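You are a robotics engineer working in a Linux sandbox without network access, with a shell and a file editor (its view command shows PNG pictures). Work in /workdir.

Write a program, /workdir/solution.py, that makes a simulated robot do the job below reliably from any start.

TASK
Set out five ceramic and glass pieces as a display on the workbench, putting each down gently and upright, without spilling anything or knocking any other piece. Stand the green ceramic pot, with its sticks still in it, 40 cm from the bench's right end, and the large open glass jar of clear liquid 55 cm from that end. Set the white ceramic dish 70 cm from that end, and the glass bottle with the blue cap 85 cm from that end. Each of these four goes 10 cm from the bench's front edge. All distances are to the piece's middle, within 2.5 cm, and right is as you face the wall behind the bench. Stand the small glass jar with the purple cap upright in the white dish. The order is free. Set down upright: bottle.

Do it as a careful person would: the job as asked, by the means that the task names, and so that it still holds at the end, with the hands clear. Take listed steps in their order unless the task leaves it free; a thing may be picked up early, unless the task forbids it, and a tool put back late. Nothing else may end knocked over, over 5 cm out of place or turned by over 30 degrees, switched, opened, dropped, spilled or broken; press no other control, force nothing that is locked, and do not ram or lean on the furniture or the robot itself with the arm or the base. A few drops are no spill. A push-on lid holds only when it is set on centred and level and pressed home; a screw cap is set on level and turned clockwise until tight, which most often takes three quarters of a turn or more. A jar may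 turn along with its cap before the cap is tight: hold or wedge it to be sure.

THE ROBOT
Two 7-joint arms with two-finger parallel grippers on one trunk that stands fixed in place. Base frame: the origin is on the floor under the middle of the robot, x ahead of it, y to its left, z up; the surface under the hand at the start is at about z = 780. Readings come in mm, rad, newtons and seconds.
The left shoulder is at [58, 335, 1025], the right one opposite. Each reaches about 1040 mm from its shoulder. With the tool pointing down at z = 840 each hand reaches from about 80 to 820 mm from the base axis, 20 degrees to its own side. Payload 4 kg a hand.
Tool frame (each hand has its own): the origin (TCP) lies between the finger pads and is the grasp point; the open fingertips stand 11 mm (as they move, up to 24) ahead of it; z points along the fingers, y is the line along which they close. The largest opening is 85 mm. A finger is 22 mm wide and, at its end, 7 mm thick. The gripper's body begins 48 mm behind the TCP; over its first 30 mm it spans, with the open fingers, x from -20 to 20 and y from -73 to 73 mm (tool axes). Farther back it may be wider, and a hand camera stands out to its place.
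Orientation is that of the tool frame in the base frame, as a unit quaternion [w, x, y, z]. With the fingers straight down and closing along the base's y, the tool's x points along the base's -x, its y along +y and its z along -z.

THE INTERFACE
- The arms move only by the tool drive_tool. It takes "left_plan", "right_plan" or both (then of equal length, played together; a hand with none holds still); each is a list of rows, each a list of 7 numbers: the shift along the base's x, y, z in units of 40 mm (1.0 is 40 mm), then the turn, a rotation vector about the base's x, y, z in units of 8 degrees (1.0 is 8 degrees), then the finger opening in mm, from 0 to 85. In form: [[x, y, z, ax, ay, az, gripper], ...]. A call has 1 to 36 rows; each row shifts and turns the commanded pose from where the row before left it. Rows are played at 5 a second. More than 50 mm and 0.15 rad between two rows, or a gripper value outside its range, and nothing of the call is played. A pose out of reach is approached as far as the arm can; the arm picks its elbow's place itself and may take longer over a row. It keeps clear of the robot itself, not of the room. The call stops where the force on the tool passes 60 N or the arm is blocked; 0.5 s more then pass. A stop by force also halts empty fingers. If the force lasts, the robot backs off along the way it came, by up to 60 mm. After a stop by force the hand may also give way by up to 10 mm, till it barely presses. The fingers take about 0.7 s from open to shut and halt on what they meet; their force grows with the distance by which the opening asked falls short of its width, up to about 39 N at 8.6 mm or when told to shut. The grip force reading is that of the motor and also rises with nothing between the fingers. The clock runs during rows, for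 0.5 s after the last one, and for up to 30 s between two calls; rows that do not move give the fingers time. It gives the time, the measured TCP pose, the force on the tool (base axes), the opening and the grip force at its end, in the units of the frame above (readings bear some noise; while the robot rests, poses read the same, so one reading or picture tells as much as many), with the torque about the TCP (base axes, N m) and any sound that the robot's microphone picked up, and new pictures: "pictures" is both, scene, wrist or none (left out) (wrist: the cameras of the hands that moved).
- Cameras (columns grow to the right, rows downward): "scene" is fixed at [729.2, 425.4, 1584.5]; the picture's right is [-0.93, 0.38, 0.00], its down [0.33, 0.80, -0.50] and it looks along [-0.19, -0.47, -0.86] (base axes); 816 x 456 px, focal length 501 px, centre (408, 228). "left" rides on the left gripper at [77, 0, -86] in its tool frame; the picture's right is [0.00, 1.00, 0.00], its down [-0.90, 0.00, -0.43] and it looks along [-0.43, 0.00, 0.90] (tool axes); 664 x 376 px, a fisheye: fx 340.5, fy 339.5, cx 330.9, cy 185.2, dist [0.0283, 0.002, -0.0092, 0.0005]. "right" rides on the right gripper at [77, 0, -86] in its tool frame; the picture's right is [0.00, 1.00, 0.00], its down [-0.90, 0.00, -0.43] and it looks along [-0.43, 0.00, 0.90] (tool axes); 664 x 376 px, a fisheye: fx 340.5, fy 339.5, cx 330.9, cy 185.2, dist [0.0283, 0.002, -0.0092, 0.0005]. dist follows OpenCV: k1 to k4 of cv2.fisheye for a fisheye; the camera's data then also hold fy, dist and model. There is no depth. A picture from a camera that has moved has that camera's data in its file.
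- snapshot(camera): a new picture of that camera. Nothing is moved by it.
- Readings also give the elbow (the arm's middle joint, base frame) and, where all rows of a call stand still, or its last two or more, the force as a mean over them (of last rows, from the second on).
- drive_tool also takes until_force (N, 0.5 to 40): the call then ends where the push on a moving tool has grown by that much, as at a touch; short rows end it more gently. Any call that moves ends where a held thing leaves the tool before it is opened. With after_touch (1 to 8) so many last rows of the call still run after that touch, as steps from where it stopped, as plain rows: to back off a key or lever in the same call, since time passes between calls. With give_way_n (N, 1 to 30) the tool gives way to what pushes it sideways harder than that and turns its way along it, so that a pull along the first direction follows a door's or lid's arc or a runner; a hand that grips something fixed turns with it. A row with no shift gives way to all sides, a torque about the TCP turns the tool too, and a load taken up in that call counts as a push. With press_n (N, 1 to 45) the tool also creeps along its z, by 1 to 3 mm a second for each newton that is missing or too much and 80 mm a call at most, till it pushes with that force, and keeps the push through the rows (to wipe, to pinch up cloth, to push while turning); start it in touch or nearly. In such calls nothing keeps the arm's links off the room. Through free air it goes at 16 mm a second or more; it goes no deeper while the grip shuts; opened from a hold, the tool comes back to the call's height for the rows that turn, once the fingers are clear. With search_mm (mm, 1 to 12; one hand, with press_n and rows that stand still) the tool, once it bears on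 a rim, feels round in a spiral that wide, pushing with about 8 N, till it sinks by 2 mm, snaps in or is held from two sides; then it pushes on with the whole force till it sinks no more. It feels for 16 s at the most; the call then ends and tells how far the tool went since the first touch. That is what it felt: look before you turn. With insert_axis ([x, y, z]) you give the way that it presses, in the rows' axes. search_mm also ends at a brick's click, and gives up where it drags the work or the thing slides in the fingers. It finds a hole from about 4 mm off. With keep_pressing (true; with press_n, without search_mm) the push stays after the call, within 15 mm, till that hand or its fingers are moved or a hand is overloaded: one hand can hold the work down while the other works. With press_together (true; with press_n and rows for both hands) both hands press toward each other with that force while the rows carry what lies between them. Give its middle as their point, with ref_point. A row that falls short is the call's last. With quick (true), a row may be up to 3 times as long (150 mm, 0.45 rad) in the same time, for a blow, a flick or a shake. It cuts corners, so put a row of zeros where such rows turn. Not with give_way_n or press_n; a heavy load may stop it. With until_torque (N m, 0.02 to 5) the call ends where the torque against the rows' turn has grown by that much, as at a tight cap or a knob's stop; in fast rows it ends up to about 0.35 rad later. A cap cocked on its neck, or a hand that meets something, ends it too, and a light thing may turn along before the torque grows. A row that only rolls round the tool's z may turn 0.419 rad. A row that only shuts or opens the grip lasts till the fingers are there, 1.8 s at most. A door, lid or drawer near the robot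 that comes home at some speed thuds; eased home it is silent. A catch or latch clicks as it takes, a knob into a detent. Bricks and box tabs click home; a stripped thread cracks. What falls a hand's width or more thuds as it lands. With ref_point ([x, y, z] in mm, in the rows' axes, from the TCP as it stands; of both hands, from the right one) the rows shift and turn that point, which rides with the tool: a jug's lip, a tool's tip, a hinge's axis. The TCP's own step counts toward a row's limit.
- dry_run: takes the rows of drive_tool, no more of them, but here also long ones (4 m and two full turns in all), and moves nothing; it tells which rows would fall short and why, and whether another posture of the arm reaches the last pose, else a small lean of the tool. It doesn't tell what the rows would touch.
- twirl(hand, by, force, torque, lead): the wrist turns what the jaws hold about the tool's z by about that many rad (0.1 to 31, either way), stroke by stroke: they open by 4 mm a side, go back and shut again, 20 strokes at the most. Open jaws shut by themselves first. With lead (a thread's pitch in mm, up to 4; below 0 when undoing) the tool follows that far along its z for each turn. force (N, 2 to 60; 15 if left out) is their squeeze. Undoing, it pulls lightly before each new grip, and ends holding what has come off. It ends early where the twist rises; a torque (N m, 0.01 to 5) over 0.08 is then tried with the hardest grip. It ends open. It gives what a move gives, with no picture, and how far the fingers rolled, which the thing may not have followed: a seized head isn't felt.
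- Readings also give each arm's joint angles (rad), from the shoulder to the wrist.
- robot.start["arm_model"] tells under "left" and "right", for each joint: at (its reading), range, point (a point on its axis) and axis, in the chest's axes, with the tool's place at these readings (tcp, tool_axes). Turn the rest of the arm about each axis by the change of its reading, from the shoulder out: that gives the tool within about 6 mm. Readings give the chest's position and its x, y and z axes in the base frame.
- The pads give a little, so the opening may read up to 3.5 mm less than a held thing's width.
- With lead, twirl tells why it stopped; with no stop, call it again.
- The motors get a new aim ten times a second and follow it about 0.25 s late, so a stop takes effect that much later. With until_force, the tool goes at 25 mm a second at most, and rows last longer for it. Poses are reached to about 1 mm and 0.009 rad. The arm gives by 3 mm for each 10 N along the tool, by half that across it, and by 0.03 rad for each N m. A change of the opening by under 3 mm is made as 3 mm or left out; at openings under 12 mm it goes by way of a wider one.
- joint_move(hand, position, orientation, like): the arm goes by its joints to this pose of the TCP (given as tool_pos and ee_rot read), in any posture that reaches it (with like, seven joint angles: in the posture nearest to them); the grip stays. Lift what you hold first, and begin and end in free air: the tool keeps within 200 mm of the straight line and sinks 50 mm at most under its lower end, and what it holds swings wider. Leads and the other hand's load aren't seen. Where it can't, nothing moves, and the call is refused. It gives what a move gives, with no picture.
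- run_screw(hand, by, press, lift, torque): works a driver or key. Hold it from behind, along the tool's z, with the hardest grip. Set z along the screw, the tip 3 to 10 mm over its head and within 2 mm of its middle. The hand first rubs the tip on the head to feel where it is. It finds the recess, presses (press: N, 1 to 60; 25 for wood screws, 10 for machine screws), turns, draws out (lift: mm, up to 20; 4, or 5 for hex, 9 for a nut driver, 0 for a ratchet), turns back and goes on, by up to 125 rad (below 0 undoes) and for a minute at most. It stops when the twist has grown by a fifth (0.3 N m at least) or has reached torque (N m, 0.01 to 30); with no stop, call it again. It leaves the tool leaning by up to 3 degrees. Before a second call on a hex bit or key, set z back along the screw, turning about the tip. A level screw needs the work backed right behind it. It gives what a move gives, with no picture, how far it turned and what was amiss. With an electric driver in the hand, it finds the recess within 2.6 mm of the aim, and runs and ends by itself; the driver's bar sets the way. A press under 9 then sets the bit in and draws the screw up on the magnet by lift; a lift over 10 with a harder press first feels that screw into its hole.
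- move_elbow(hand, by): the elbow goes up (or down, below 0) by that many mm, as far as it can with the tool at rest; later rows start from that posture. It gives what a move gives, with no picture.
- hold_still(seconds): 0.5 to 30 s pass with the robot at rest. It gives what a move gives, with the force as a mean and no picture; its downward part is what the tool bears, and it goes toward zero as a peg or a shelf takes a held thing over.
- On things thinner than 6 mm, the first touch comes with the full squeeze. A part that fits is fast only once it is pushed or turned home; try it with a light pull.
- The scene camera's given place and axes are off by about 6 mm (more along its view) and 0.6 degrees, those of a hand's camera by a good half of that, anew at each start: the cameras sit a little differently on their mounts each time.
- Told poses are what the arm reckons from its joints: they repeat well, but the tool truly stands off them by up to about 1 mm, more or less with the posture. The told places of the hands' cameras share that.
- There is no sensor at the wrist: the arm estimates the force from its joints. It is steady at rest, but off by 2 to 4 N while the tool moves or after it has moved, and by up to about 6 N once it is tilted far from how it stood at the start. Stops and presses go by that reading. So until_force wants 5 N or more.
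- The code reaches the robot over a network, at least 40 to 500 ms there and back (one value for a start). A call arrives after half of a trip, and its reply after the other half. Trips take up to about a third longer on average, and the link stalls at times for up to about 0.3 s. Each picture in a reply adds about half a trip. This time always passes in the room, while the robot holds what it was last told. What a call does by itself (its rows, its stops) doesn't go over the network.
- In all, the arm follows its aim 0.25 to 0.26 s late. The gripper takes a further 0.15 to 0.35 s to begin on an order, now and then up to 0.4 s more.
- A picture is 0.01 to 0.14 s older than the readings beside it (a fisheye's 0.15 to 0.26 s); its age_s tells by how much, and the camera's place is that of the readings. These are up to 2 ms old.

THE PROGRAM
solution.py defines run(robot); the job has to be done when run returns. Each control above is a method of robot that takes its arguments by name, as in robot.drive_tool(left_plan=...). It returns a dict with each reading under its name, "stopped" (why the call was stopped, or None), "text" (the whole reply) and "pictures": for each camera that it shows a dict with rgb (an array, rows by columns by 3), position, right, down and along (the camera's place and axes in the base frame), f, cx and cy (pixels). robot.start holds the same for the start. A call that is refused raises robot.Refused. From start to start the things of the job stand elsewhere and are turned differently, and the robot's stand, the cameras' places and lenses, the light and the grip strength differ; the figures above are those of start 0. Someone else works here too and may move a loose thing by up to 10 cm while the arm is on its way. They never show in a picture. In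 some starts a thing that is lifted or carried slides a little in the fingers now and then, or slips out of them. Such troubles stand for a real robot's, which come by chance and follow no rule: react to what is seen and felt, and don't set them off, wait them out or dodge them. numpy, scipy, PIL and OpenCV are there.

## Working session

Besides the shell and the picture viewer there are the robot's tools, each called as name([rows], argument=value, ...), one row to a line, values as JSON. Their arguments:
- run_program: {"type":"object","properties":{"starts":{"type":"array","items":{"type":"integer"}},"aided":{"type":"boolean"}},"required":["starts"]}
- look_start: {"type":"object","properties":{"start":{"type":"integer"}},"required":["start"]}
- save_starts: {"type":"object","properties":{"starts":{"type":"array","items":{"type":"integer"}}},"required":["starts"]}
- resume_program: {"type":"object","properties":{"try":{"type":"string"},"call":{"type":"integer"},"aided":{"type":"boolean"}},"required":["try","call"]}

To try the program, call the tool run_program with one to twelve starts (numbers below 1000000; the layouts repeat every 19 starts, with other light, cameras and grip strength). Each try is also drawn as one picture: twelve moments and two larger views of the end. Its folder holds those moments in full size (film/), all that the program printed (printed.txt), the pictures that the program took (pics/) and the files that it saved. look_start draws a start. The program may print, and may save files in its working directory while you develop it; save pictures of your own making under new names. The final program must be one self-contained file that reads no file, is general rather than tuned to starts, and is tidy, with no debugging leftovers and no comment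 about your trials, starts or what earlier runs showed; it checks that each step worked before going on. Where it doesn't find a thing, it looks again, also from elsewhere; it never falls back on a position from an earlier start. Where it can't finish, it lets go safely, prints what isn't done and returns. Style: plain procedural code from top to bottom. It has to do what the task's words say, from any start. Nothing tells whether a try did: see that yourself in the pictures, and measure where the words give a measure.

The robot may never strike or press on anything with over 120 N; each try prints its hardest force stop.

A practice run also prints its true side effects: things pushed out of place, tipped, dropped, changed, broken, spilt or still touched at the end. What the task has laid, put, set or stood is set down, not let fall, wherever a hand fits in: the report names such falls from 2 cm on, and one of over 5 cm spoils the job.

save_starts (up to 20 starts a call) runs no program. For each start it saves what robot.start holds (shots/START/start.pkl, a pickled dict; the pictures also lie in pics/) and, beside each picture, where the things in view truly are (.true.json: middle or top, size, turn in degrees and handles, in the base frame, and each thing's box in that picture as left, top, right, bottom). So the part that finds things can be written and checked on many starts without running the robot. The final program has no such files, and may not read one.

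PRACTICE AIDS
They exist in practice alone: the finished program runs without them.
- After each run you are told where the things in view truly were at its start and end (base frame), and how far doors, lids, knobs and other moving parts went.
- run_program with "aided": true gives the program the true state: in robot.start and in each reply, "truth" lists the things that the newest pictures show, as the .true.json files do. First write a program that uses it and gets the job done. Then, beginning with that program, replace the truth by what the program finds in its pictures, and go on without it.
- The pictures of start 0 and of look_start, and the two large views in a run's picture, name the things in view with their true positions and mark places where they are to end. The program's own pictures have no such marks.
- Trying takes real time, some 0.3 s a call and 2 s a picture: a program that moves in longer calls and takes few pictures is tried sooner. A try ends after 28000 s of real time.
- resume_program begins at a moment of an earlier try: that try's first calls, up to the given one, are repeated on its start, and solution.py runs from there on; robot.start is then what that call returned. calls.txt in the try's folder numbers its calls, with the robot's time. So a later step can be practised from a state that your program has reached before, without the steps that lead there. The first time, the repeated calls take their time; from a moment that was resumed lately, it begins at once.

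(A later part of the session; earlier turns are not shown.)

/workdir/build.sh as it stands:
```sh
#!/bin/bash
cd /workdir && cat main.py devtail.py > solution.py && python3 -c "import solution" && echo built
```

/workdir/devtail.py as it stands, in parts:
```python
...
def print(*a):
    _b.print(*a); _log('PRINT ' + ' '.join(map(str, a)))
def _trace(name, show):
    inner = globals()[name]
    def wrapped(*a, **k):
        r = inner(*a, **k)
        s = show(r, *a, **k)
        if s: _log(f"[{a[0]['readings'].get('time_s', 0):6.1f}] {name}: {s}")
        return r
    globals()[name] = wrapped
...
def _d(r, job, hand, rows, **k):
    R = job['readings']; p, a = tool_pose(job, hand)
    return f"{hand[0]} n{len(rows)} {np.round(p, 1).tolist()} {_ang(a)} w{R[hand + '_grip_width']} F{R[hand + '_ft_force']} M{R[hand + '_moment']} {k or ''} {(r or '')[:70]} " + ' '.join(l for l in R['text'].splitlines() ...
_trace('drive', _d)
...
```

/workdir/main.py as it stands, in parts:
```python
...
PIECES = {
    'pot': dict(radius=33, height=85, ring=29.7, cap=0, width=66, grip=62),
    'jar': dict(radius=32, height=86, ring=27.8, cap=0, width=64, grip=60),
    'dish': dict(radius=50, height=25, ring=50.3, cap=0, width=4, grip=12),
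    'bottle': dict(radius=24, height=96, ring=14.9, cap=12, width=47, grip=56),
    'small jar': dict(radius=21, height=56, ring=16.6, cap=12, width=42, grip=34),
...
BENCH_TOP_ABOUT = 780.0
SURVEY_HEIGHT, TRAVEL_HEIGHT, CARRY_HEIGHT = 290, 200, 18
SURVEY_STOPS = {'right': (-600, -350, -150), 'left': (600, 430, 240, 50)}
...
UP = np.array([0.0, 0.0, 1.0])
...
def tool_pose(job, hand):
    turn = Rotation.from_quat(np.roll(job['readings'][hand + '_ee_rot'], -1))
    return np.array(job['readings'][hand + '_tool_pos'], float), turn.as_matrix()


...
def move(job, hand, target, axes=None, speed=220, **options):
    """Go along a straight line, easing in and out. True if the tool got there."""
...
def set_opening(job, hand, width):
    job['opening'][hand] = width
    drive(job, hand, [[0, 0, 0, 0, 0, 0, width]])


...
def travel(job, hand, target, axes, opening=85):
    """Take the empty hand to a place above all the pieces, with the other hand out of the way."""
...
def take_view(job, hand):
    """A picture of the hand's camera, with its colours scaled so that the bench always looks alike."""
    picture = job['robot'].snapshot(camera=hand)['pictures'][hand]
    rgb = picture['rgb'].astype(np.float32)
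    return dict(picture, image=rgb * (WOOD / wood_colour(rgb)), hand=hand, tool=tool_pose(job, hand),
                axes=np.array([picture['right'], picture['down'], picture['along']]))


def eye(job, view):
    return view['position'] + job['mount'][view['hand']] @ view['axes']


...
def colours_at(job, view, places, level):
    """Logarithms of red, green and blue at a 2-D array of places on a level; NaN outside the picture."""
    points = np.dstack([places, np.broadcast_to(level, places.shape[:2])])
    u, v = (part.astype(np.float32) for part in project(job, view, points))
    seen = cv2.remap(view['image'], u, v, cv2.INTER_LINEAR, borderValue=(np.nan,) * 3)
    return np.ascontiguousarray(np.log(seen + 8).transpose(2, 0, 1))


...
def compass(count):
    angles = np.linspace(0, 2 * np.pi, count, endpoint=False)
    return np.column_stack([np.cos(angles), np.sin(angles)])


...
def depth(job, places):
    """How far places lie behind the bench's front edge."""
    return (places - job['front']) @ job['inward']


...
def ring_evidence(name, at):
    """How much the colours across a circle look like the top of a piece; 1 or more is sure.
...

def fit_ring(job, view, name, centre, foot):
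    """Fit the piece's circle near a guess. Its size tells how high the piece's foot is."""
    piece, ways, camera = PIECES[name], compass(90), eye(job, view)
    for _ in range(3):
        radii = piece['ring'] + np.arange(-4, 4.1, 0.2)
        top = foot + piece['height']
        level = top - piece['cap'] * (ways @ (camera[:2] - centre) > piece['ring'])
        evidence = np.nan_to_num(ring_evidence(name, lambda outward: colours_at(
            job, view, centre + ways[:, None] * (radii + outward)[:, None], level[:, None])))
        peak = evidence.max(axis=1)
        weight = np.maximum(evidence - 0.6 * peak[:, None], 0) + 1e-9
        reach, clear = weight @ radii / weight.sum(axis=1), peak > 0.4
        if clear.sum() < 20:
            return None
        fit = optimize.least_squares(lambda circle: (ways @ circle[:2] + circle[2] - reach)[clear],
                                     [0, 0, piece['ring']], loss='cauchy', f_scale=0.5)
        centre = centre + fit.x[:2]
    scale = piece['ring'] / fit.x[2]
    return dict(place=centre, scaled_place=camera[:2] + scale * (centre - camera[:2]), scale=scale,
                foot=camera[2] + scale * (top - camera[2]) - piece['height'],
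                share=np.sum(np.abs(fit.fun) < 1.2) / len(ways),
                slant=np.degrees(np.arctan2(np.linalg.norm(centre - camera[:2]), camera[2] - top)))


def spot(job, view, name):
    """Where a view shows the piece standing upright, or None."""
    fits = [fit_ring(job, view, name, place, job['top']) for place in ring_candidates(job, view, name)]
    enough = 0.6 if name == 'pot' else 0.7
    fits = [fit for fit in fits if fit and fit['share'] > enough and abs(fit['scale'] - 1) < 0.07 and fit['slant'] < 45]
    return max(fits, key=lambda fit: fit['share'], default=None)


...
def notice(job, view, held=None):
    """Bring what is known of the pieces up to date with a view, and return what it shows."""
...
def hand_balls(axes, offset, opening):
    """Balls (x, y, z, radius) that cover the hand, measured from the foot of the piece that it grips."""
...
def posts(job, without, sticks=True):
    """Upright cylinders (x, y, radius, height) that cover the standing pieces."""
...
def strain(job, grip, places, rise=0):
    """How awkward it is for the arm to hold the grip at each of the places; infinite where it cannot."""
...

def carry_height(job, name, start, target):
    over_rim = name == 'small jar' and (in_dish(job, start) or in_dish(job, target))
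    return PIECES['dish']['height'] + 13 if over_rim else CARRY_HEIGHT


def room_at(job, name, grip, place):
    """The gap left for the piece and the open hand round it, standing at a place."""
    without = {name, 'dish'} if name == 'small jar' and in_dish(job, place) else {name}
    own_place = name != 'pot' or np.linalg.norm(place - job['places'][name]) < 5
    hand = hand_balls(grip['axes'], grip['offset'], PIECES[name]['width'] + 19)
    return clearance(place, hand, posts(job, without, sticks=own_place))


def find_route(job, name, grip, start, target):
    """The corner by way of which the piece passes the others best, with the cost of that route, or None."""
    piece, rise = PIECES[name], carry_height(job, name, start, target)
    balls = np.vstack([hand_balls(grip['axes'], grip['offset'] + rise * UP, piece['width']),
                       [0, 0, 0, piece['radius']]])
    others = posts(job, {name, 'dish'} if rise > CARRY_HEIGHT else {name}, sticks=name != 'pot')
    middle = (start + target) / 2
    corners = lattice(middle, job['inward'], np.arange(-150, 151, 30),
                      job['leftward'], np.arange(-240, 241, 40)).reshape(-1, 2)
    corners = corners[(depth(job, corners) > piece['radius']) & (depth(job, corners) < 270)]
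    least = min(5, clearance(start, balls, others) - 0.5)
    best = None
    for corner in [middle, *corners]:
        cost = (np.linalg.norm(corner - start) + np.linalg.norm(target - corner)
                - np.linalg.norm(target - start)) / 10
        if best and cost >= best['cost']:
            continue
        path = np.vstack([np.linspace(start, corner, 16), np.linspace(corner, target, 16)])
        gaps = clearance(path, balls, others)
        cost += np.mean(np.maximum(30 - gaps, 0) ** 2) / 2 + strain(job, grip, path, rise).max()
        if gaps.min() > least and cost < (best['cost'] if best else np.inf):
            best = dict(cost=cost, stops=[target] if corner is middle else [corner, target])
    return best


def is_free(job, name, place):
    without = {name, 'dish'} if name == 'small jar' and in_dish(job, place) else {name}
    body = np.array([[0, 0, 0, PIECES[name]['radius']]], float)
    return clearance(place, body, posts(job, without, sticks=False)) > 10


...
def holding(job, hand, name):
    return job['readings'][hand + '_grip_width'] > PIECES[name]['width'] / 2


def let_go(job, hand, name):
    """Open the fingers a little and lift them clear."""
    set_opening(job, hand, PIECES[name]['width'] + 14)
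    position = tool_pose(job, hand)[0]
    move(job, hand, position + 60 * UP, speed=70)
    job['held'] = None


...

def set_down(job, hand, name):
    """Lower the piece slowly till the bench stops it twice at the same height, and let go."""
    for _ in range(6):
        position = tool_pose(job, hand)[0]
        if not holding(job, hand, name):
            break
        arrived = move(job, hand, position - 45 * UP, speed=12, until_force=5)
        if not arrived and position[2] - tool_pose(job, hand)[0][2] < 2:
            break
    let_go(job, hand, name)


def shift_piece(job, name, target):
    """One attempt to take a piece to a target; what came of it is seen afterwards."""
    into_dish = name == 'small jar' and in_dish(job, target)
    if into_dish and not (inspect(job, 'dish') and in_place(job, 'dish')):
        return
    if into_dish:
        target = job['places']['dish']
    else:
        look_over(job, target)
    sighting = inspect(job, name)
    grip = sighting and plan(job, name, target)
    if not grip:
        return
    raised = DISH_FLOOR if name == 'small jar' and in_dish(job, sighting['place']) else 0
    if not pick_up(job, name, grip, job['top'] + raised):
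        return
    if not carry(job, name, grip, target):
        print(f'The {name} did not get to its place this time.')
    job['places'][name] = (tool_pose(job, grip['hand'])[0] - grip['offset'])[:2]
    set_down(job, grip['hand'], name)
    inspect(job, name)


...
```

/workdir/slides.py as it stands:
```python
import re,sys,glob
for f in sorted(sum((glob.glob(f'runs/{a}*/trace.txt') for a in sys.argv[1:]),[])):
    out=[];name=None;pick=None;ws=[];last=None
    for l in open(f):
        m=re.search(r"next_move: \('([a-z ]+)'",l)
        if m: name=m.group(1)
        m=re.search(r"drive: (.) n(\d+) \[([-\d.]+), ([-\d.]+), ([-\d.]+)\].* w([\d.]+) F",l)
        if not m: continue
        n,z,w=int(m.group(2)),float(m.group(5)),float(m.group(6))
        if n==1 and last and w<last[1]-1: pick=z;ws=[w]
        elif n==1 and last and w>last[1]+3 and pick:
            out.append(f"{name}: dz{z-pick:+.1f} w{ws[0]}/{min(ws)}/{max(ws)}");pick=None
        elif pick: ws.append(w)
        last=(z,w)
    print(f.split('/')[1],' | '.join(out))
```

View /workdir/pics/s.png

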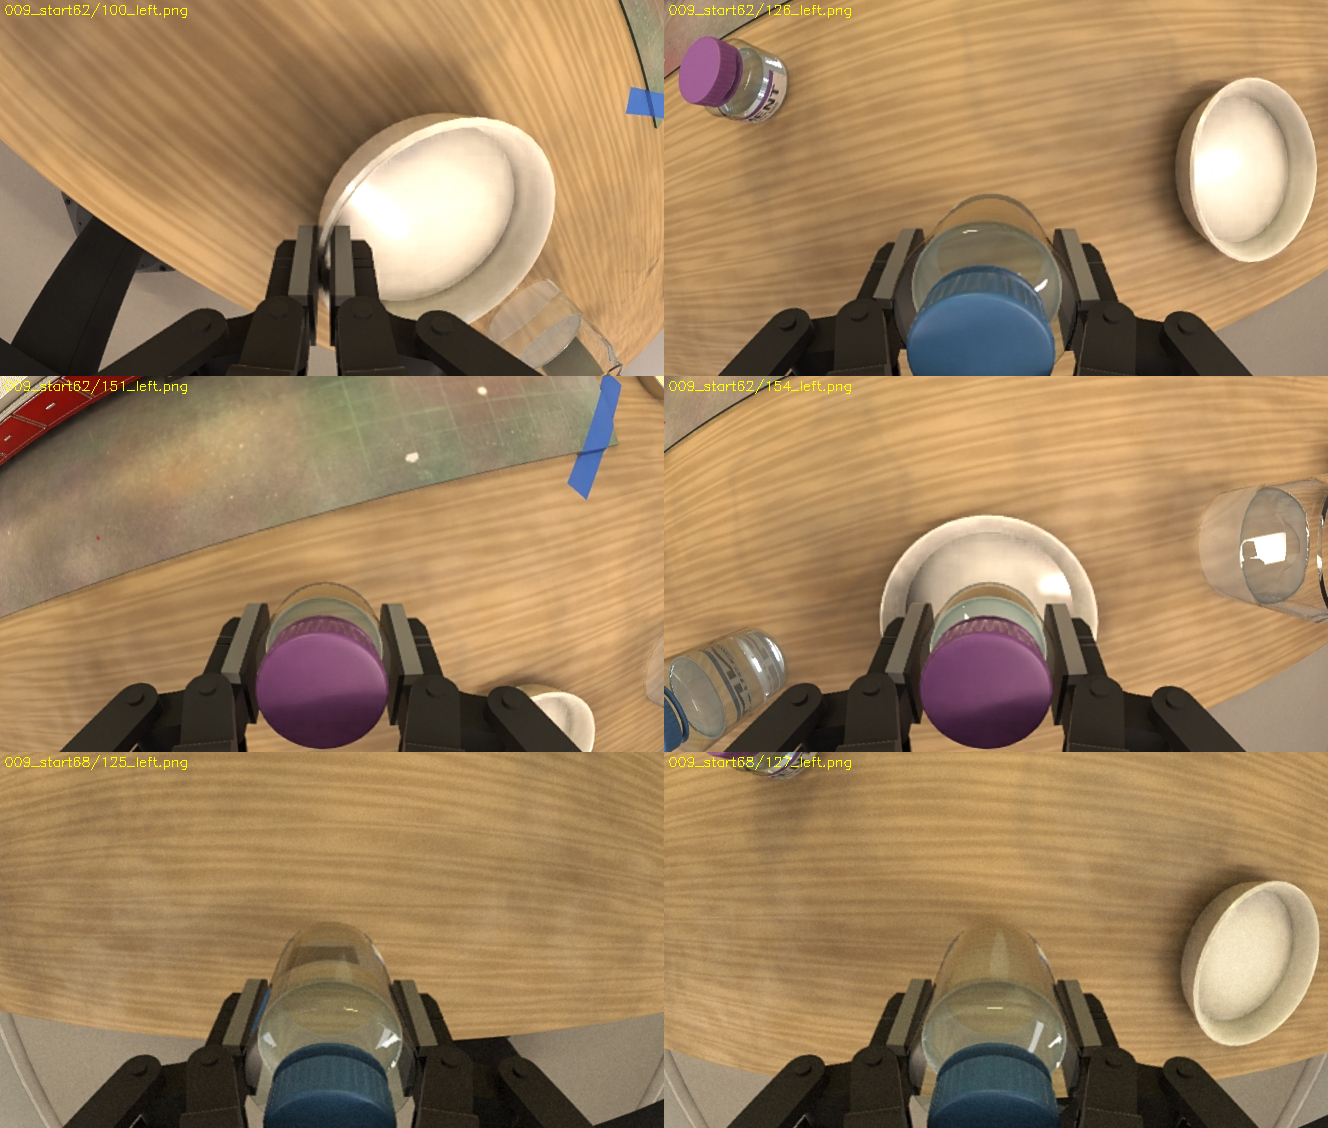

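```bash
cd /workdir && cp main.py main_v1.py && python3 - <<'EOF'
s=open('main.py').read()
def rep(a,b):
    global s
    assert s.count(a)==1,(s.count(a),a)
    s=s.replace(a,b)
def between(a,b,new):
    global s
    i,j=s.index(a),s.index(b); s=s[:i]+new+s[j:]

rep("SURVEY_HEIGHT, TRAVEL_HEIGHT, CARRY_HEIGHT = 290, 200, 18","SURVEY_HEIGHT, TRAVEL_HEIGHT, CARRY_HEIGHT, OVER_RIM_HEIGHT = 290, 200, 15, 36")
between("def fit_ring(","def spot(",'''def round_top(job, view, name, foot, radii):
    """Colours on circles round the top of a piece; where the side of its cap is seen, round the cap's lower edge."""
    piece, ways = PIECES[name], compass(90)
    side_seen = ways @ (eye(job, view) - foot)[:2] > piece['ring']
    level = foot[2] + piece['height'] - piece['cap'] * side_seen
    return colours_at(job, view, foot[:2] + ways[:, None] * radii[:, None], level[:, None])


def fit_ring(job, view, name, place):
    """Fit the piece's circle near a guess. Its size tells how high the piece's foot is."""
    piece, ways, camera = PIECES[name], compass(90), eye(job, view)
    radii = piece['ring'] + np.arange(-4, 4.1, 0.2)
    for _ in range(3):
        foot = np.append(place, job['top'])
        evidence = np.nan_to_num(ring_evidence(name, lambda outward: round_top(job, view, name, foot, radii + outward)))
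        peak = evidence.max(axis=1)
        weight = np.maximum(evidence - 0.6 * peak[:, None], 0) + 1e-9
        reach, clear = weight @ radii / weight.sum(axis=1), peak > 0.4
        if clear.sum() < 20:
            return None
        fit = optimize.least_squares(lambda circle: (ways @ circle[:2] + circle[2] - reach)[clear],
                                     [0, 0, piece['ring']], loss='cauchy', f_scale=0.5)
        place = place + fit.x[:2]
    scale, below = piece['ring'] / fit.x[2], camera[2] - job['top'] - piece['height']
    return dict(place=place, scale=scale, foot=job['top'] + (1 - scale) * below,
                share=np.sum(np.abs(fit.fun) < 1.2) / len(ways),
                slant=np.degrees(np.arctan2(np.linalg.norm(place - camera[:2]), below)))


def outline(job, view, name, foot):
    """The pattern of light and dark across the top edge of a piece that has its foot at that point."""
    colours = round_top(job, view, name, foot, PIECES[name]['ring'] + np.arange(-5, 5.1, 0.5))
    return colours - colours.mean(axis=2, keepdims=True)


def likeness(first, second):
    both = np.isfinite(first + second)
    return np.corrcoef(first[both], second[both])[0, 1] if both.mean() > 0.1 else 0.0


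''')
rep("fit_ring(job, view, name, place, job['top'])","fit_ring(job, view, name, place)")
between("def carry_height(","def room_at(",'''def near_rim(job, name, places):
    """Where the small jar has to be lifted over the rim of the dish."""
    if name != 'small jar' or 'dish' not in job['places']:
        return np.zeros(places.shape[:-1], bool)
    return np.linalg.norm(places - job['places']['dish'], axis=-1) < 85


''')
rep("""    piece, rise = PIECES[name], carry_height(job, name, start, target)
    balls = np.vstack([hand_balls(grip['axes'], grip['offset'] + rise * UP, piece['width']),
                       [0, 0, 0, piece['radius']]])
    others = posts(job, {name, 'dish'} if rise > CARRY_HEIGHT else {name}, sticks=name != 'pot')
""","""    piece = PIECES[name]
    balls = np.vstack([hand_balls(grip['axes'], grip['offset'] + CARRY_HEIGHT * UP, piece['width']),
                       [0, 0, 0, piece['radius']]])
    others = posts(job, {name, 'dish'} if name == 'small jar' else {name}, sticks=name != 'pot')
""")
rep("""    corners = corners[(depth(job, corners) > piece['radius']) & (depth(job, corners) < 270)]
""","""    on_bench = (depth(job, corners) > piece['radius']) & (depth(job, corners) < 270)
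    corners = corners[on_bench & ~near_rim(job, name, corners)]
""")
rep("strain(job, grip, path, rise).max()","strain(job, grip, path, CARRY_HEIGHT).max()")
rep('''def is_free(''','''def waypoints(job, name, start, stops):
    """Short legs for the piece's foot, each ending where it could be set down: (x, y, height above the bench)."""
    points = []
    for stop in stops:
        between = np.linspace(start, stop, int(np.linalg.norm(stop - start) / 80) + 2)[1:-1]
        for place in [*between[~near_rim(job, name, between)], stop]:
            height = OVER_RIM_HEIGHT if near_rim(job, name, np.linspace(start, place, 12)).any() else CARRY_HEIGHT
            if not points or points[-1][2] != height:
                points.append([*start, height])
            points.append([*place, height])
            start = place
    return np.array(points)


def is_free(''')
between("def let_go(","def set_down(",'''def has_slid(job, name, gripped, foot, view):
    """Whether the held piece sits otherwise than in the view taken when it was gripped."""
    before, slides = outline(job, gripped, name, foot), np.arange(0, 21, 2)
    alike = [likeness(before, outline(job, dict(gripped, image=view['image']), name, foot - slide * UP))
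             for slide in slides]
    return max(alike) < 0.55 or slides[np.argmax(alike)] > 4


def let_go(job, hand, name):
    """Open the fingers a little, unless they are empty, and lift them clear."""
    if job['readings'][hand + '_grip_width'] > 1:
        set_opening(job, hand, PIECES[name]['width'] + 14)
    move(job, hand, tool_pose(job, hand)[0] + 60 * UP, speed=70)
    job['held'] = None


def come_down(job, name, grip, foot, view):
    """Lower the open fingers round the piece in short steps, seeing after each that it is still there."""
    hand, hold = grip['hand'], foot + grip['offset']
    gap = tool_pose(job, hand)[0][2] - hold[2]
    for height in np.linspace(gap, 0, int(gap / 18) + 2):
        before = outline(job, view, name, foot)
        if not move(job, hand, hold + height * UP, grip['axes'], speed=25, until_force=6):
            print(f'The way down to the {name} is not clear.')
            return False
        view = take_view(job, hand)
        if likeness(before, outline(job, view, name, foot)) < 0.3:
            print(f'The {name} is no longer under the hand.')
            return False
    return True


def pick_up(job, name, grip, raised):
    """Come down on the piece, looking again from just above it, and grip it. True if it is held."""
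    hand, piece, place = grip['hand'], PIECES[name], job['places'][name]
    x, y = place + grip['offset'][:2]
    if not (travel(job, hand, [x, y, job['top'] + TRAVEL_HEIGHT], grip['axes'], piece['width'] + 19)
            and move(job, hand, [x, y, job['top'] + max(piece['height'] + 38, 90)], grip['axes'], speed=100)):
        print(f'The hand did not get above the {name}.')
        return False
    view = take_view(job, hand)
    sighting = notice(job, view).get(name)
    if not (sighting and np.linalg.norm(sighting['place'] - place) < 8 and room_at(job, name, grip, sighting['place']) > 2):
        print(f'The {name} or a neighbour is not where it was.')
        return False
    if not come_down(job, name, grip, np.append(sighting['place'], job['top'] + raised), view):
        return False
    set_opening(job, hand, piece['width'] + 6)
    set_opening(job, hand, 0)
    job['held'] = hand, name
    if holding(job, hand, name) and abs(job['readings'][hand + '_grip_width'] - piece['width']) < 5:
        return True
    print(f'The fingers did not close on the {name} properly.')
    let_go(job, hand, name)
    return False


def carry(job, name, grip, target):
    """Take the piece to above its target, stopping early if it moves in the fingers or the way is barred."""
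    hand, start = grip['hand'], job['places'][name]
    route = find_route(job, name, grip, start, target)
    if route is None:
        print(f'There is no way through for the {name}.')
        return
    gripped, foot = take_view(job, hand), tool_pose(job, hand)[0] - grip['offset']
    for point in waypoints(job, name, start, route['stops']):
        aim = point + job['top'] * UP + grip['offset']
        sideways = np.linalg.norm((aim - tool_pose(job, hand)[0])[:2]) > 5
        if not (move(job, hand, aim, grip['axes'], speed=80 if sideways else 30) and holding(job, hand, name)):
            print(f'The {name} was lost or stopped on the way.')
            return
        if has_slid(job, name, gripped, foot, take_view(job, hand)):
            print(f'The {name} has slid in the fingers; setting it down.')
            return


''')
rep("""    if not pick_up(job, name, grip, job['top'] + raised):
        return
    if not carry(job, name, grip, target):
        print(f'The {name} did not get to its place this time.')
""","""    if not pick_up(job, name, grip, raised):
        job['failed'].setdefault(name, []).append((grip['hand'], grip['axes']))
        return
    carry(job, name, grip, target)
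""")
open('main.py','w').write(s)

s=open('devtail.py').read()
s=s.replace(""" + ' '.join(l for l in R['text'].splitlines() if not l.startswith(('left_', 'right_', 'time_s', 'chest', 'stopped')))[:200]""",""" + ' '.join(l for l in R['text'].splitlines() if not l.startswith(('left', 'right', 'time_s', 'chest', 'stopped')))[:200]""")
s=s.replace("w{R[hand + '_grip_width']} F","w{R[hand + '_grip_width']} g{R[hand + '_finger_force']} F")
s+='''
_N = [0]
def _tv(r, job, hand):
    _N[0] += 1
    return f"#{_N[0]}"
_trace('take_view', _tv)
_L = []
_lk = likeness
def likeness(a, b):
    r = _lk(a, b); _L.append(round(float(r), 2)); return r
def _flush(r, job, name, *a):
    s = f"{name} {r} {_L}"; _L.clear(); return s
_trace('has_slid', _flush)
_trace('come_down', _flush)
'''
open('devtail.py','w').write(s)
EOF
./build.sh && python3 off2.py | cut -c1-60 | tr '\n' ';'
```

```text
built
0 True pot[r y0 l15 r0 c17 room12 stops2 0.2s] jar[r y0 l22 ;1 True pot[r y0 l22 r0 c19 room12 stops1 0.1s] jar[l y0 l38 ;2 True pot[r y0 l15 r0 c17 room12 stops1 0.3s] jar[r y0 l22 ;3 True pot[r y0 l15 r0 c17 room12 stops1 0.1s] jar[r y0 l15 ;4 True pot[r y0 l15 r0 c17 room12 stops1 3.0s] jar[r y-15 l2;5 True pot[r y0 l15 r0 c17 room12 stops1 1.3s] jar[r y0 l22 ;6 True pot[r y0 l15 r0 c17 room12 stops1 0.2s] jar[r y-15 l2;7 True pot[r y0 l8 r0 c17 room13 stops1 3.1s] jar[r y-15 l22;8 True pot[r y0 l15 r0 c19 room12 stops1 0.1s] jar[r y0 l22 ;9 True pot[r y0 l15 r0 c19 room12 stops1 0.4s] jar[r y-15 l3;10 True pot[r y0 l15 r0 c17 room12 stops1 0.2s] jar[r y-15 l;11 True pot[r y0 l15 r0 c17 room12 stops1 0.2s] jar[r y-15 l;12 True jar[l y0 l22 r0 c0 room28 stops1 0.2s] pot[r y0 l15 ;13 True pot[r y0 l15 r0 c17 room12 stops1 0.3s] jar[r y-15 l;14 True pot[r y0 l15 r0 c17 room12 stops1 0.2s] jar[r y-15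 l;15 True dish[l y45 l-0 r-11 c-1 room100 stops1 0.4s] jar[l y;16 True pot[r y0 l15 r0 c19 room12 stops1 1.4s] jar[r y0 l22;17 True jar[l y-30 l22 r0 c5 room22 stops2 0.2s] pot[r y0 l1;18 True jar[r y0 l22 r0 c4 room19 stops1 0.2s] pot[r y0 l15 ;
```

run_program(starts=[65,66,68])

```text
start 65: the program ran to its end; ended at 368 s after 244 calls; force stops 0; side effects: none; picture: runs/010_start65/film.png
truly, at the start (base frame, mm): brush pot middle [750.0, -210.0, 822.0], turned -90.0 degrees; workbench top [660.0, 220.0, 780.0], turned -90.0 degrees; rinsing jar middle [664.0, -55.0, 823.0], turned 49.0 degrees; thinner dish middle [611.0, 153.0, 792.0], turned -12.0 degrees; thinner bottle middle [658.0, 326.0, 826.0], turned 27.0 degrees; cement jar middle [750.0, 230.0, 806.0], turned -90.0 degrees; thinner bottle cap middle [658.0, 326.0, 870.0], turned 27.0 degrees; cement jar cap middle [750.0, 230.0, 830.0], turned -90.0 degrees; stirring stick middle [765.0, -199.0, 847.0], turned -86.0 degrees; stirring stick middle [765.0, -222.0, 847.0], turned -94.0 degrees; stirring stick middle [767.0, -210.0, 846.0], turned -90.0 degrees
truly, at the end (base frame, mm): brush pot middle [629.0, -330.0, 822.0], turned -94.0 degrees; workbench top [660.0, 220.0, 780.0], turned -90.0 degrees; rinsing jar middle [630.0, -178.0, 823.0], turned 49.0 degrees; thinner dish middle [629.0, -30.0, 792.0], turned -12.0 degrees; thinner bottle middle [630.0, 121.0, 826.0], turned 28.0 degrees; cement jar middle [629.0, -31.0, 810.0], turned -90.0 degrees; stirring stick middle [642.0, -340.0, 845.0], turned -107.0 degrees; stirring stick middle [641.0, -333.0, 843.0], turned -93.0 degrees; stirring stick middle [641.0, -327.0, 843.0], turned -93.0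 degrees; thinner bottle cap middle [630.0, 121.0, 870.0], turned 28.0 degrees; dusting brush middle [807.0, -434.0, 785.0], turned -89.0 degrees; cement brush middle [845.0, -411.0, 783.0], turned -92.0 degrees
truly, parts that move: rear left wheel turns from 0 (shut) to 360 (open) degrees: -0 at the start, -0 to -0 on the way, -0 at the end; clothes peg leg turns from 0 (shut) to 14 (open) degrees: -0 at the start, -0 to -0 on the way, -0 at the end; clothes peg leg turns from 0 (shut) to 14 (open) degrees: -0 at the start, -0 to -0 on the way, -0 at the end; front left wheel turns from 0 (shut) to 360 (open) degrees: -0 at the start, -0 to -0 on the way, -0 at the end; front right wheel turns from 0 (shut) to 360 (open) degrees: -0 at the start, -0 to -0 on the way, -0 at the end
The small jar has slid in the fingers; setting it down.
The pot stands 1 mm from its place.
The jar stands 2 mm from its place.
The dish stands 2 mm from its place.
The bottle stands 1 mm from its place.
The small jar stands 1 mm from its place.

start 66: the program ran to its end; ended at 307 s after 223 calls; force stops 0; side effects: none; picture: runs/010_start66/film.png
truly, at the start (base frame, mm): brush pot middle [750.0, -210.0, 822.0], turned -90.0 degrees; workbench top [660.0, 220.0, 780.0], turned -90.0 degrees; rinsing jar middle [764.0, -78.0, 823.0], turned 92.0 degrees; thinner dish middle [579.0, 249.0, 792.0], turned -40.0 degrees; thinner bottle middle [762.0, 387.0, 826.0], turned 33.0 degrees; cement jar middle [750.0, 230.0, 806.0], turned -90.0 degrees; cement jar cap middle [750.0, 230.0, 830.0], turned -90.0 degrees; thinner bottle cap middle [762.0, 387.0, 870.0], turned 33.0 degrees
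truly, at the end (base frame, mm): brush pot middle [631.0, -329.0, 822.0], turned -90.0 degrees; workbench top [660.0, 220.0, 780.0], turned -90.0 degrees; rinsing jar middle [630.0, -179.0, 823.0], turned 92.0 degrees; thinner dish middle [630.0, -29.0, 792.0], turned -38.0 degrees; thinner bottle middle [630.0, 122.0, 826.0], turned 32.0 degrees; cement jar middle [631.0, -29.0, 810.0], turned -90.0 degrees; stirring stick middle [644.0, -338.0, 845.0], turned -103.0 degrees; stirring stick middle [644.0, -331.0, 843.0], turned -89.0 degrees; stirring stick middle [642.0, -325.0, 843.0], turned -91.0 degrees; thinner bottle cap middle [630.0, 122.0, 870.0], turned 32.0 degrees; dusting brush middle [807.0, -434.0, 785.0], turned -89.0 degrees; cement brush middle [845.0, -411.0, 783.0], turned -92.0 degrees
truly, parts that move: rear left wheel turns from 0 (shut) to 360 (open) degrees: -0 at the start, -0 to -0 on the way, -0 at the end; clothes peg leg turns from 0 (shut) to 14 (open) degrees: -0 at the start, -0 to -0 on the way, -0 at the end; clothes peg leg turns from 0 (shut) to 14 (open) degrees: -0 at the start, -0 to -0 on the way, -0 at the end; front left wheel turns from 0 (shut) to 360 (open) degrees: -0 at the start, -0 to -0 on the way, -0 at the end; rear right wheel turns from 0 (shut) to 360 (open) degrees: -0 at the start, -0 to -0 on the way, -0 at the end; front right wheel turns from 0 (shut) to 360 (open) degrees: -0 at the start, -0 to -0 on the way, -0 at the end
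The pot stands 1 mm from its place.
The jar stands 1 mm from its place.
The dish stands 0 mm from its place.
The bottle stands 0 mm from its place.
The small jar stands 1 mm from its place.

start 68: the program ran to its end; ended at 311 s after 213 calls; force stops 0; side effects: none; picture: runs/010_start68/film.png
truly, at the start (base frame, mm): brush pot middle [650.0, -160.0, 822.0], turned -90.0 degrees; workbench top [560.0, 270.0, 780.0], turned -90.0 degrees; rinsing jar middle [593.0, -4.0, 823.0], turned -104.0 degrees; thinner dish middle [637.0, 117.0, 792.0], turned 33.0 degrees; thinner bottle middle [486.0, 401.0, 826.0], turned -40.0 degrees; cement jar middle [650.0, 280.0, 806.0], turned -90.0 degrees; thinner bottle cap middle [486.0, 401.0, 870.0], turned -40.0 degrees; cement jar cap middle [650.0, 280.0, 830.0], turned -90.0 degrees; stirring stick middle [665.0, -149.0, 847.0], turned -86.0 degrees; stirring stick middle [665.0, -171.0, 847.0], turned -94.0 degrees; stirring stick middle [667.0, -160.0, 846.0], turned -90.0 degrees; wax tin middle [755.0, -180.0, 787.0], turned -90.0 degrees; front left wheel middle [795.0, 404.0, 804.0], turned to -0.0 degrees (shut 0.0, open 360.0); boom rest middle [838.0, 353.0, 854.0], turned -89.0 degrees; model fire truck middle [840.0, 251.0, 824.0], turned -89.0 degrees; truck cab middle [837.0, 428.0, 841.0], turned -89.0 degrees
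truly, at the end (base frame, mm): brush pot middle [533.0, -277.0, 822.0], turned -90.0 degrees; workbench top [560.0, 270.0, 780.0], turned -90.0 degrees; rinsing jar middle [530.0, -128.0, 823.0], turned -104.0 degrees; thinner dish middle [530.0, 22.0, 792.0], turned 32.0 degrees; thinner bottle middle [529.0, 172.0, 826.0], turned -40.0 degrees; cement jar middle [530.0, 21.0, 810.0], turned -90.0 degrees; stirring stick middle [544.0, -284.0, 844.0], turned -92.0 degrees; stirring stick middle [546.0, -279.0, 844.0], turned -89.0 degrees; stirring stick middle [544.0, -272.0, 843.0], turned -87.0 degrees; dusting brush middle [707.0, -384.0, 785.0], turned -89.0 degrees; thinner bottle cap middle [529.0, 172.0, 870.0], turned -40.0 degrees; cement brush middle [745.0, -361.0, 783.0], turned -92.0 degrees; front left wheel middle [795.0, 404.0, 804.0], turned to -0.0 degrees (shut 0.0, open 360.0); truck cab middle [837.0, 428.0, 841.0], turned -89.0 degrees; wide paint brush middle [780.0, -362.0, 784.0], turned -86.0 degrees; boom rest middle [838.0, 353.0, 854.0], turned -89.0 degrees
truly, parts that move: front left wheel turns from 0 (shut) to 360 (open) degrees: -0 at the start, -0 to -0 on the way, -0 at the end; rear left wheel turns from 0 (shut) to 360 (open) degrees: -0 at the start, -0 to -0 on the way, -0 at the end
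The pot stands 4 mm from its place.
The jar stands 2 mm from its place.
The dish stands 1 mm from its place.
The bottle stands 2 mm from its place.
The small jar stands 0 mm from its place.
```

```bash
cd /workdir; for s in 65 66 68; do echo == $s; grep -h "come_down\|has_slid\|PRINT" runs/010_start$s/trace.txt | cut -c1-150; done; python3 - <<'EOF'
s=open('/workdir/slides.py').read().replace('w([\\d.]+) F"','w([\\d.]+) [gF]"')
open('/workdir/slides.py','w').write(s)
EOF
python3 slides.py 010
```

```text
== 65
[  64.0] come_down: pot True [0.98, 0.96, 0.97, 0.96, 0.82]
[  70.2] has_slid: pot False [1.0, 0.86, 0.74, 0.65, 0.59, 0.52, 0.47, 0.43, 0.38, 0.34, 0.3]
[  72.6] has_slid: pot False [0.99, 0.85, 0.73, 0.64, 0.58, 0.52, 0.46, 0.42, 0.38, 0.33, 0.29]
[  75.0] has_slid: pot False [0.99, 0.85, 0.73, 0.64, 0.58, 0.52, 0.46, 0.42, 0.38, 0.34, 0.3]
[  77.4] has_slid: pot False [0.96, 0.84, 0.74, 0.65, 0.58, 0.51, 0.46, 0.42, 0.38, 0.34, 0.3]
[ 109.9] come_down: jar True [0.98, 0.95, 0.94, 0.9, 0.76]
[ 115.6] has_slid: jar False [0.99, 0.79, 0.59, 0.5, 0.45, 0.44, 0.41, 0.36, 0.31, 0.26, 0.21]
[ 118.2] has_slid: jar False [0.99, 0.78, 0.58, 0.5, 0.46, 0.45, 0.42, 0.37, 0.32, 0.26, 0.21]
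[ 120.7] has_slid: jar False [0.97, 0.77, 0.58, 0.52, 0.47, 0.46, 0.43, 0.37, 0.32, 0.27, 0.22]
[ 161.3] come_down: dish True [0.95, 0.94, 0.89, 0.75, 0.71]
[ 166.6] has_slid: dish False [0.98, 0.87, 0.7, 0.57, 0.45, 0.35, 0.26, 0.18, 0.09, 0.03, -0.05]
[ 169.0] has_slid: dish False [0.98, 0.86, 0.7, 0.57, 0.46, 0.36, 0.26, 0.18, 0.08, 0.02, -0.06]
[ 171.5] has_slid: dish False [0.97, 0.87, 0.71, 0.59, 0.47, 0.37, 0.27, 0.18, 0.09, 0.02, -0.06]
[ 173.9] has_slid: dish False [0.97, 0.87, 0.71, 0.58, 0.46, 0.36, 0.26, 0.18, 0.08, 0.02, -0.06]
[ 211.2] come_down: bottle True [0.99, 0.92, 0.92, 0.97, 0.98, 0.95]
[ 216.6] has_slid: bottle False [0.99, 0.82, 0.64, 0.51, 0.41, 0.33, 0.26, 0.24, 0.21, 0.15, 0.12]
[ 219.3] has_slid: bottle False [0.99, 0.82, 0.63, 0.48, 0.39, 0.31, 0.24, 0.22, 0.19, 0.14, 0.09]
[ 221.9] has_slid: bottle False [0.98, 0.8, 0.61, 0.45, 0.36, 0.27, 0.19, 0.17, 0.14, 0.09, 0.05]
[ 224.6] has_slid: bottle False [0.98, 0.81, 0.61, 0.46, 0.36, 0.27, 0.19, 0.17, 0.13, 0.09, 0.04]
[ 260.7] come_down: small jar True [0.97, 0.95, 0.94, 0.91, 0.95]
[ 266.2] has_slid: small jar True [0.6, 0.63, 0.7, 0.78, 0.88, 0.86, 0.77, 0.69, 0.63, 0.56, 0.5]
PRINT The small jar has slid in the fingers; setting it down.
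[ 302.7] come_down: small jar True [0.97, 0.94, 0.95, 0.91, 0.95]
[ 308.6] has_slid: small jar False [0.99, 0.87, 0.75, 0.65, 0.56, 0.47, 0.39, 0.33, 0.28, 0.22, 0.17]
[ 311.0] has_slid: small jar False [0.99, 0.87, 0.74, 0.65, 0.56, 0.47, 0.41, 0.35, 0.3, 0.25, 0.19]
[ 313.5] has_slid: small jar False [0.98, 0.86, 0.73, 0.64, 0.55, 0.47, 0.4, 0.34, 0.3, 0.26, 0.2]
[ 316.0] has_slid: small jar False [0.98, 0.86, 0.74, 0.64, 0.56, 0.47, 0.41, 0.36, 0.31, 0.27, 0.22]
[ 318.4] has_slid: small jar False [0.98, 0.86, 0.74, 0.64, 0.56, 0.48, 0.41, 0.36, 0.31, 0.26, 0.21]
[ 320.8] has_slid: small jar False [0.97, 0.85, 0.72, 0.63, 0.54, 0.46, 0.39, 0.33, 0.28, 0.22, 0.16]
[ 324.3] has_slid: small jar False [0.94, 0.82, 0.68, 0.57, 0.47, 0.37, 0.29, 0.22, 0.16, 0.08, 0.01]
PRINT The pot stands 1 mm from its place.
PRINT The jar stands 2 mm from its place.
PRINT The dish stands 2 mm from its place.
PRINT The bottle stands 1 mm from its place.
PRINT The small jar stands 1 mm from its place.
== 66
[  60.7] come_down: pot True [0.99, 0.96, 0.93, 0.96, 0.74]
[  65.5] has_slid: pot False [0.99, 0.84, 0.72, 0.66, 0.61, 0.57, 0.56, 0.55, 0.54, 0.51, 0.5]
[  67.6] has_slid: pot False [0.98, 0.84, 0.72, 0.66, 0.61, 0.57, 0.56, 0.56, 0.54, 0.52, 0.51]
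[  69.8] has_slid: pot False [0.97, 0.83, 0.71, 0.65, 0.6, 0.57, 0.57, 0.56, 0.54, 0.51, 0.49]
[  71.9] has_slid: pot False [0.97, 0.84, 0.71, 0.64, 0.59, 0.56, 0.57, 0.56, 0.55, 0.52, 0.5]
[ 102.3] come_down: jar True [0.95, 0.95, 0.92, 0.93, 0.71]
[ 107.0] has_slid: jar False [0.99, 0.76, 0.58, 0.52, 0.46, 0.39, 0.3, 0.21, 0.14, 0.08, 0.03]
[ 109.2] has_slid: jar False [0.97, 0.75, 0.56, 0.49, 0.44, 0.36, 0.28, 0.19, 0.12, 0.07, 0.01]
[ 111.3] has_slid: jar False [0.96, 0.74, 0.56, 0.49, 0.44, 0.36, 0.29, 0.19, 0.13, 0.07, 0.02]
[ 113.5] has_slid: jar False [0.96, 0.74, 0.55, 0.48, 0.43, 0.34, 0.27, 0.19, 0.12, 0.07, 0.01]
[ 150.5] come_down: dish True [0.96, 0.9, 0.9, 0.75, 0.72]
[ 154.7] has_slid: dish False [0.98, 0.86, 0.66, 0.5, 0.4, 0.32, 0.25, 0.17, 0.11, 0.07, 0.02]
[ 157.1] has_slid: dish False [0.98, 0.86, 0.67, 0.51, 0.4, 0.31, 0.25, 0.18, 0.11, 0.07, 0.02]
[ 159.4] has_slid: dish False [0.97, 0.85, 0.67, 0.51, 0.41, 0.33, 0.26, 0.19, 0.12, 0.09, 0.03]
[ 161.7] has_slid: dish False [0.97, 0.85, 0.67, 0.52, 0.42, 0.34, 0.27, 0.2, 0.13, 0.09, 0.04]
[ 164.1] has_slid: dish False [0.96, 0.84, 0.67, 0.52, 0.41, 0.33, 0.25, 0.18, 0.11, 0.08, 0.03]
[ 198.5] come_down: bottle True [0.98, 0.93, 0.94, 0.95, 0.95, 0.87]
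[ 203.3] has_slid: bottle False [0.98, 0.83, 0.65, 0.53, 0.45, 0.38, 0.28, 0.22, 0.16, 0.1, 0.07]
[ 205.4] has_slid: bottle False [0.99, 0.83, 0.65, 0.52, 0.44, 0.36, 0.28, 0.22, 0.16, 0.11, 0.07]
[ 207.6] has_slid: bottle False [0.98, 0.83, 0.65, 0.52, 0.44, 0.36, 0.29, 0.23, 0.18, 0.14, 0.1]
[ 209.7] has_slid: bottle False [0.98, 0.82, 0.64, 0.51, 0.43, 0.35, 0.27, 0.23, 0.18, 0.13, 0.09]
[ 212.1] has_slid: bottle False [0.98, 0.82, 0.63, 0.49, 0.41, 0.34, 0.27, 0.23, 0.18, 0.13, 0.1]
[ 214.4] has_slid: bottle False [0.98, 0.81, 0.62, 0.49, 0.4, 0.32, 0.25, 0.22, 0.17, 0.12, 0.07]
[ 247.1] come_down: small jar True [0.96, 0.95, 0.95, 0.91, 0.92]
[ 251.9] has_slid: small jar False [0.99, 0.86, 0.73, 0.62, 0.53, 0.45, 0.39, 0.34, 0.29, 0.24, 0.18]
[ 254.0] has_slid: small jar False [0.99, 0.86, 0.73, 0.61, 0.53, 0.45, 0.39, 0.34, 0.29, 0.25, 0.2]
[ 256.2] has_slid: small jar False [0.98, 0.86, 0.72, 0.61, 0.53, 0.45, 0.4, 0.35, 0.31, 0.26, 0.21]
[ 258.3] has_slid: small jar False [0.98, 0.86, 0.72, 0.61, 0.52, 0.46, 0.4, 0.35, 0.32, 0.27, 0.22]
[ 260.4] has_slid: small jar False [0.98, 0.85, 0.71, 0.61, 0.52, 0.45, 0.39, 0.33, 0.29, 0.24, 0.2]
[ 262.6] has_slid: small jar False [0.97, 0.85, 0.7, 0.6, 0.51, 0.44, 0.37, 0.32, 0.27, 0.22, 0.17]
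[ 265.7] has_slid: small jar False [0.95, 0.82, 0.67, 0.55, 0.46, 0.36, 0.28, 0.2, 0.13, 0.06, -0.01]
PRINT The pot stands 1 mm from its place.
PRINT The jar stands 1 mm from its place.
PRINT The dish stands 0 mm from its place.
PRINT The bottle stands 0 mm from its place.
PRINT The small jar stands 1 mm from its place.
== 68
[  61.2] come_down: pot True [0.96, 0.94, 0.96, 0.93, 0.91]
[  66.3] has_slid: pot False [0.99, 0.93, 0.89, 0.84, 0.75, 0.71, 0.69, 0.62, 0.58, 0.56, 0.53]
[  68.5] has_slid: pot False [0.98, 0.93, 0.89, 0.84, 0.75, 0.71, 0.69, 0.63, 0.58, 0.56, 0.53]
[  70.8] has_slid: pot False [0.98, 0.93, 0.89, 0.85, 0.77, 0.72, 0.69, 0.65, 0.59, 0.57, 0.54]
[  73.0] has_slid: pot False [0.97, 0.92, 0.88, 0.85, 0.77, 0.72, 0.7, 0.65, 0.6, 0.57, 0.54]
[ 104.7] come_down: jar True [0.94, 0.94, 0.95, 0.92, 0.73]
[ 109.7] has_slid: jar False [0.99, 0.75, 0.53, 0.47, 0.45, 0.39, 0.39, 0.36, 0.33, 0.31, 0.29]
[ 112.2] has_slid: jar False [0.98, 0.74, 0.51, 0.47, 0.44, 0.38, 0.37, 0.34, 0.32, 0.3, 0.27]
[ 114.6] has_slid: jar False [0.98, 0.74, 0.51, 0.47, 0.44, 0.39, 0.37, 0.35, 0.32, 0.3, 0.28]
[ 147.9] come_down: dish True [0.96, 0.93, 0.84, 0.83, 0.78]
[ 152.7] has_slid: dish False [0.91, 0.77, 0.55, 0.37, 0.25, 0.19, 0.18, 0.14, 0.1, 0.05, 0.04]
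[ 155.1] has_slid: dish False [0.91, 0.76, 0.54, 0.37, 0.26, 0.19, 0.15, 0.11, 0.06, 0.03, 0.03]
[ 157.6] has_slid: dish False [0.92, 0.76, 0.55, 0.36, 0.25, 0.18, 0.15, 0.09, 0.04, -0.0, 0.01]
[ 199.9] come_down: bottle True [0.95, 0.91, 0.9, 0.86, 0.93, 0.86]
[ 205.1] has_slid: bottle False [0.99, 0.73, 0.43, 0.29, 0.28, 0.24, 0.19, 0.13, 0.09, -0.0, -0.13]
[ 207.8] has_slid: bottle False [0.98, 0.73, 0.43, 0.28, 0.27, 0.23, 0.18, 0.14, 0.05, -0.06, -0.17]
[ 210.4] has_slid: bottle False [0.97, 0.73, 0.44, 0.29, 0.27, 0.23, 0.17, 0.1, -0.0, -0.16, -0.29]
[ 213.1] has_slid: bottle False [0.97, 0.72, 0.41, 0.26, 0.23, 0.18, 0.14, 0.08, -0.04, -0.19, -0.31]
[ 246.6] come_down: small jar True [0.96, 0.87, 0.93, 0.92, 0.94]
[ 251.7] has_slid: small jar False [0.98, 0.76, 0.56, 0.46, 0.39, 0.33, 0.28, 0.27, 0.25, 0.21, 0.2]
[ 254.0] has_slid: small jar False [0.98, 0.77, 0.57, 0.47, 0.38, 0.32, 0.29, 0.27, 0.25, 0.22, 0.21]
[ 256.2] has_slid: small jar False [0.96, 0.76, 0.55, 0.44, 0.35, 0.28, 0.23, 0.2, 0.17, 0.17, 0.17]
[ 258.5] has_slid: small jar False [0.94, 0.72, 0.5, 0.38, 0.28, 0.21, 0.16, 0.14, 0.12, 0.12, 0.12]
[ 260.8] has_slid: small jar False [0.89, 0.68, 0.48, 0.39, 0.33, 0.29, 0.26, 0.23, 0.23, 0.2, 0.18]
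[ 263.1] has_slid: small jar False [0.91, 0.71, 0.51, 0.4, 0.34, 0.27, 0.23, 0.21, 0.2, 0.19, 0.17]
[ 266.3] has_slid: small jar False [0.92, 0.72, 0.51, 0.4, 0.32, 0.24, 0.2, 0.17, 0.16, 0.14, 0.11]
PRINT The pot stands 4 mm from its place.
PRINT The jar stands 2 mm from its place.
PRINT The dish stands 1 mm from its place.
PRINT The bottle stands 2 mm from its place.
PRINT The small jar stands 0 mm from its place.
010_start65 pot: dz+1.5 w66.0/65.6/66.0 | jar: dz+0.4 w62.7/62.7/62.7 | dish: dz-0.2 w4.8/4.8/4.8 | bottle: dz-0.1 w46.9/46.9/46.9 | small jar: dz+10.6 w40.5/40.5/40.5 | small jar: dz+3.8 w40.5/40.5/40.5
010_start66 pot: dz-0.1 w66.1/66.1/66.1 | jar: dz-0.3 w63.1/63.1/63.1 | dish: dz+0.0 w4.9/4.9/4.9 | bottle: dz+0.0 w46.7/46.7/46.7 | small jar: dz+4.0 w40.3/40.3/40.3
010_start68 pot: dz+0.2 w66.0/66.0/66.0 | jar: dz+0.7 w63.9/63.9/63.9 | dish: dz+0.0 w3.2/3.2/3.2 | bottle: dz+0.1 w46.0/46.0/46.0 | small jar: dz+4.3 w42.1/42.1/42.1
```

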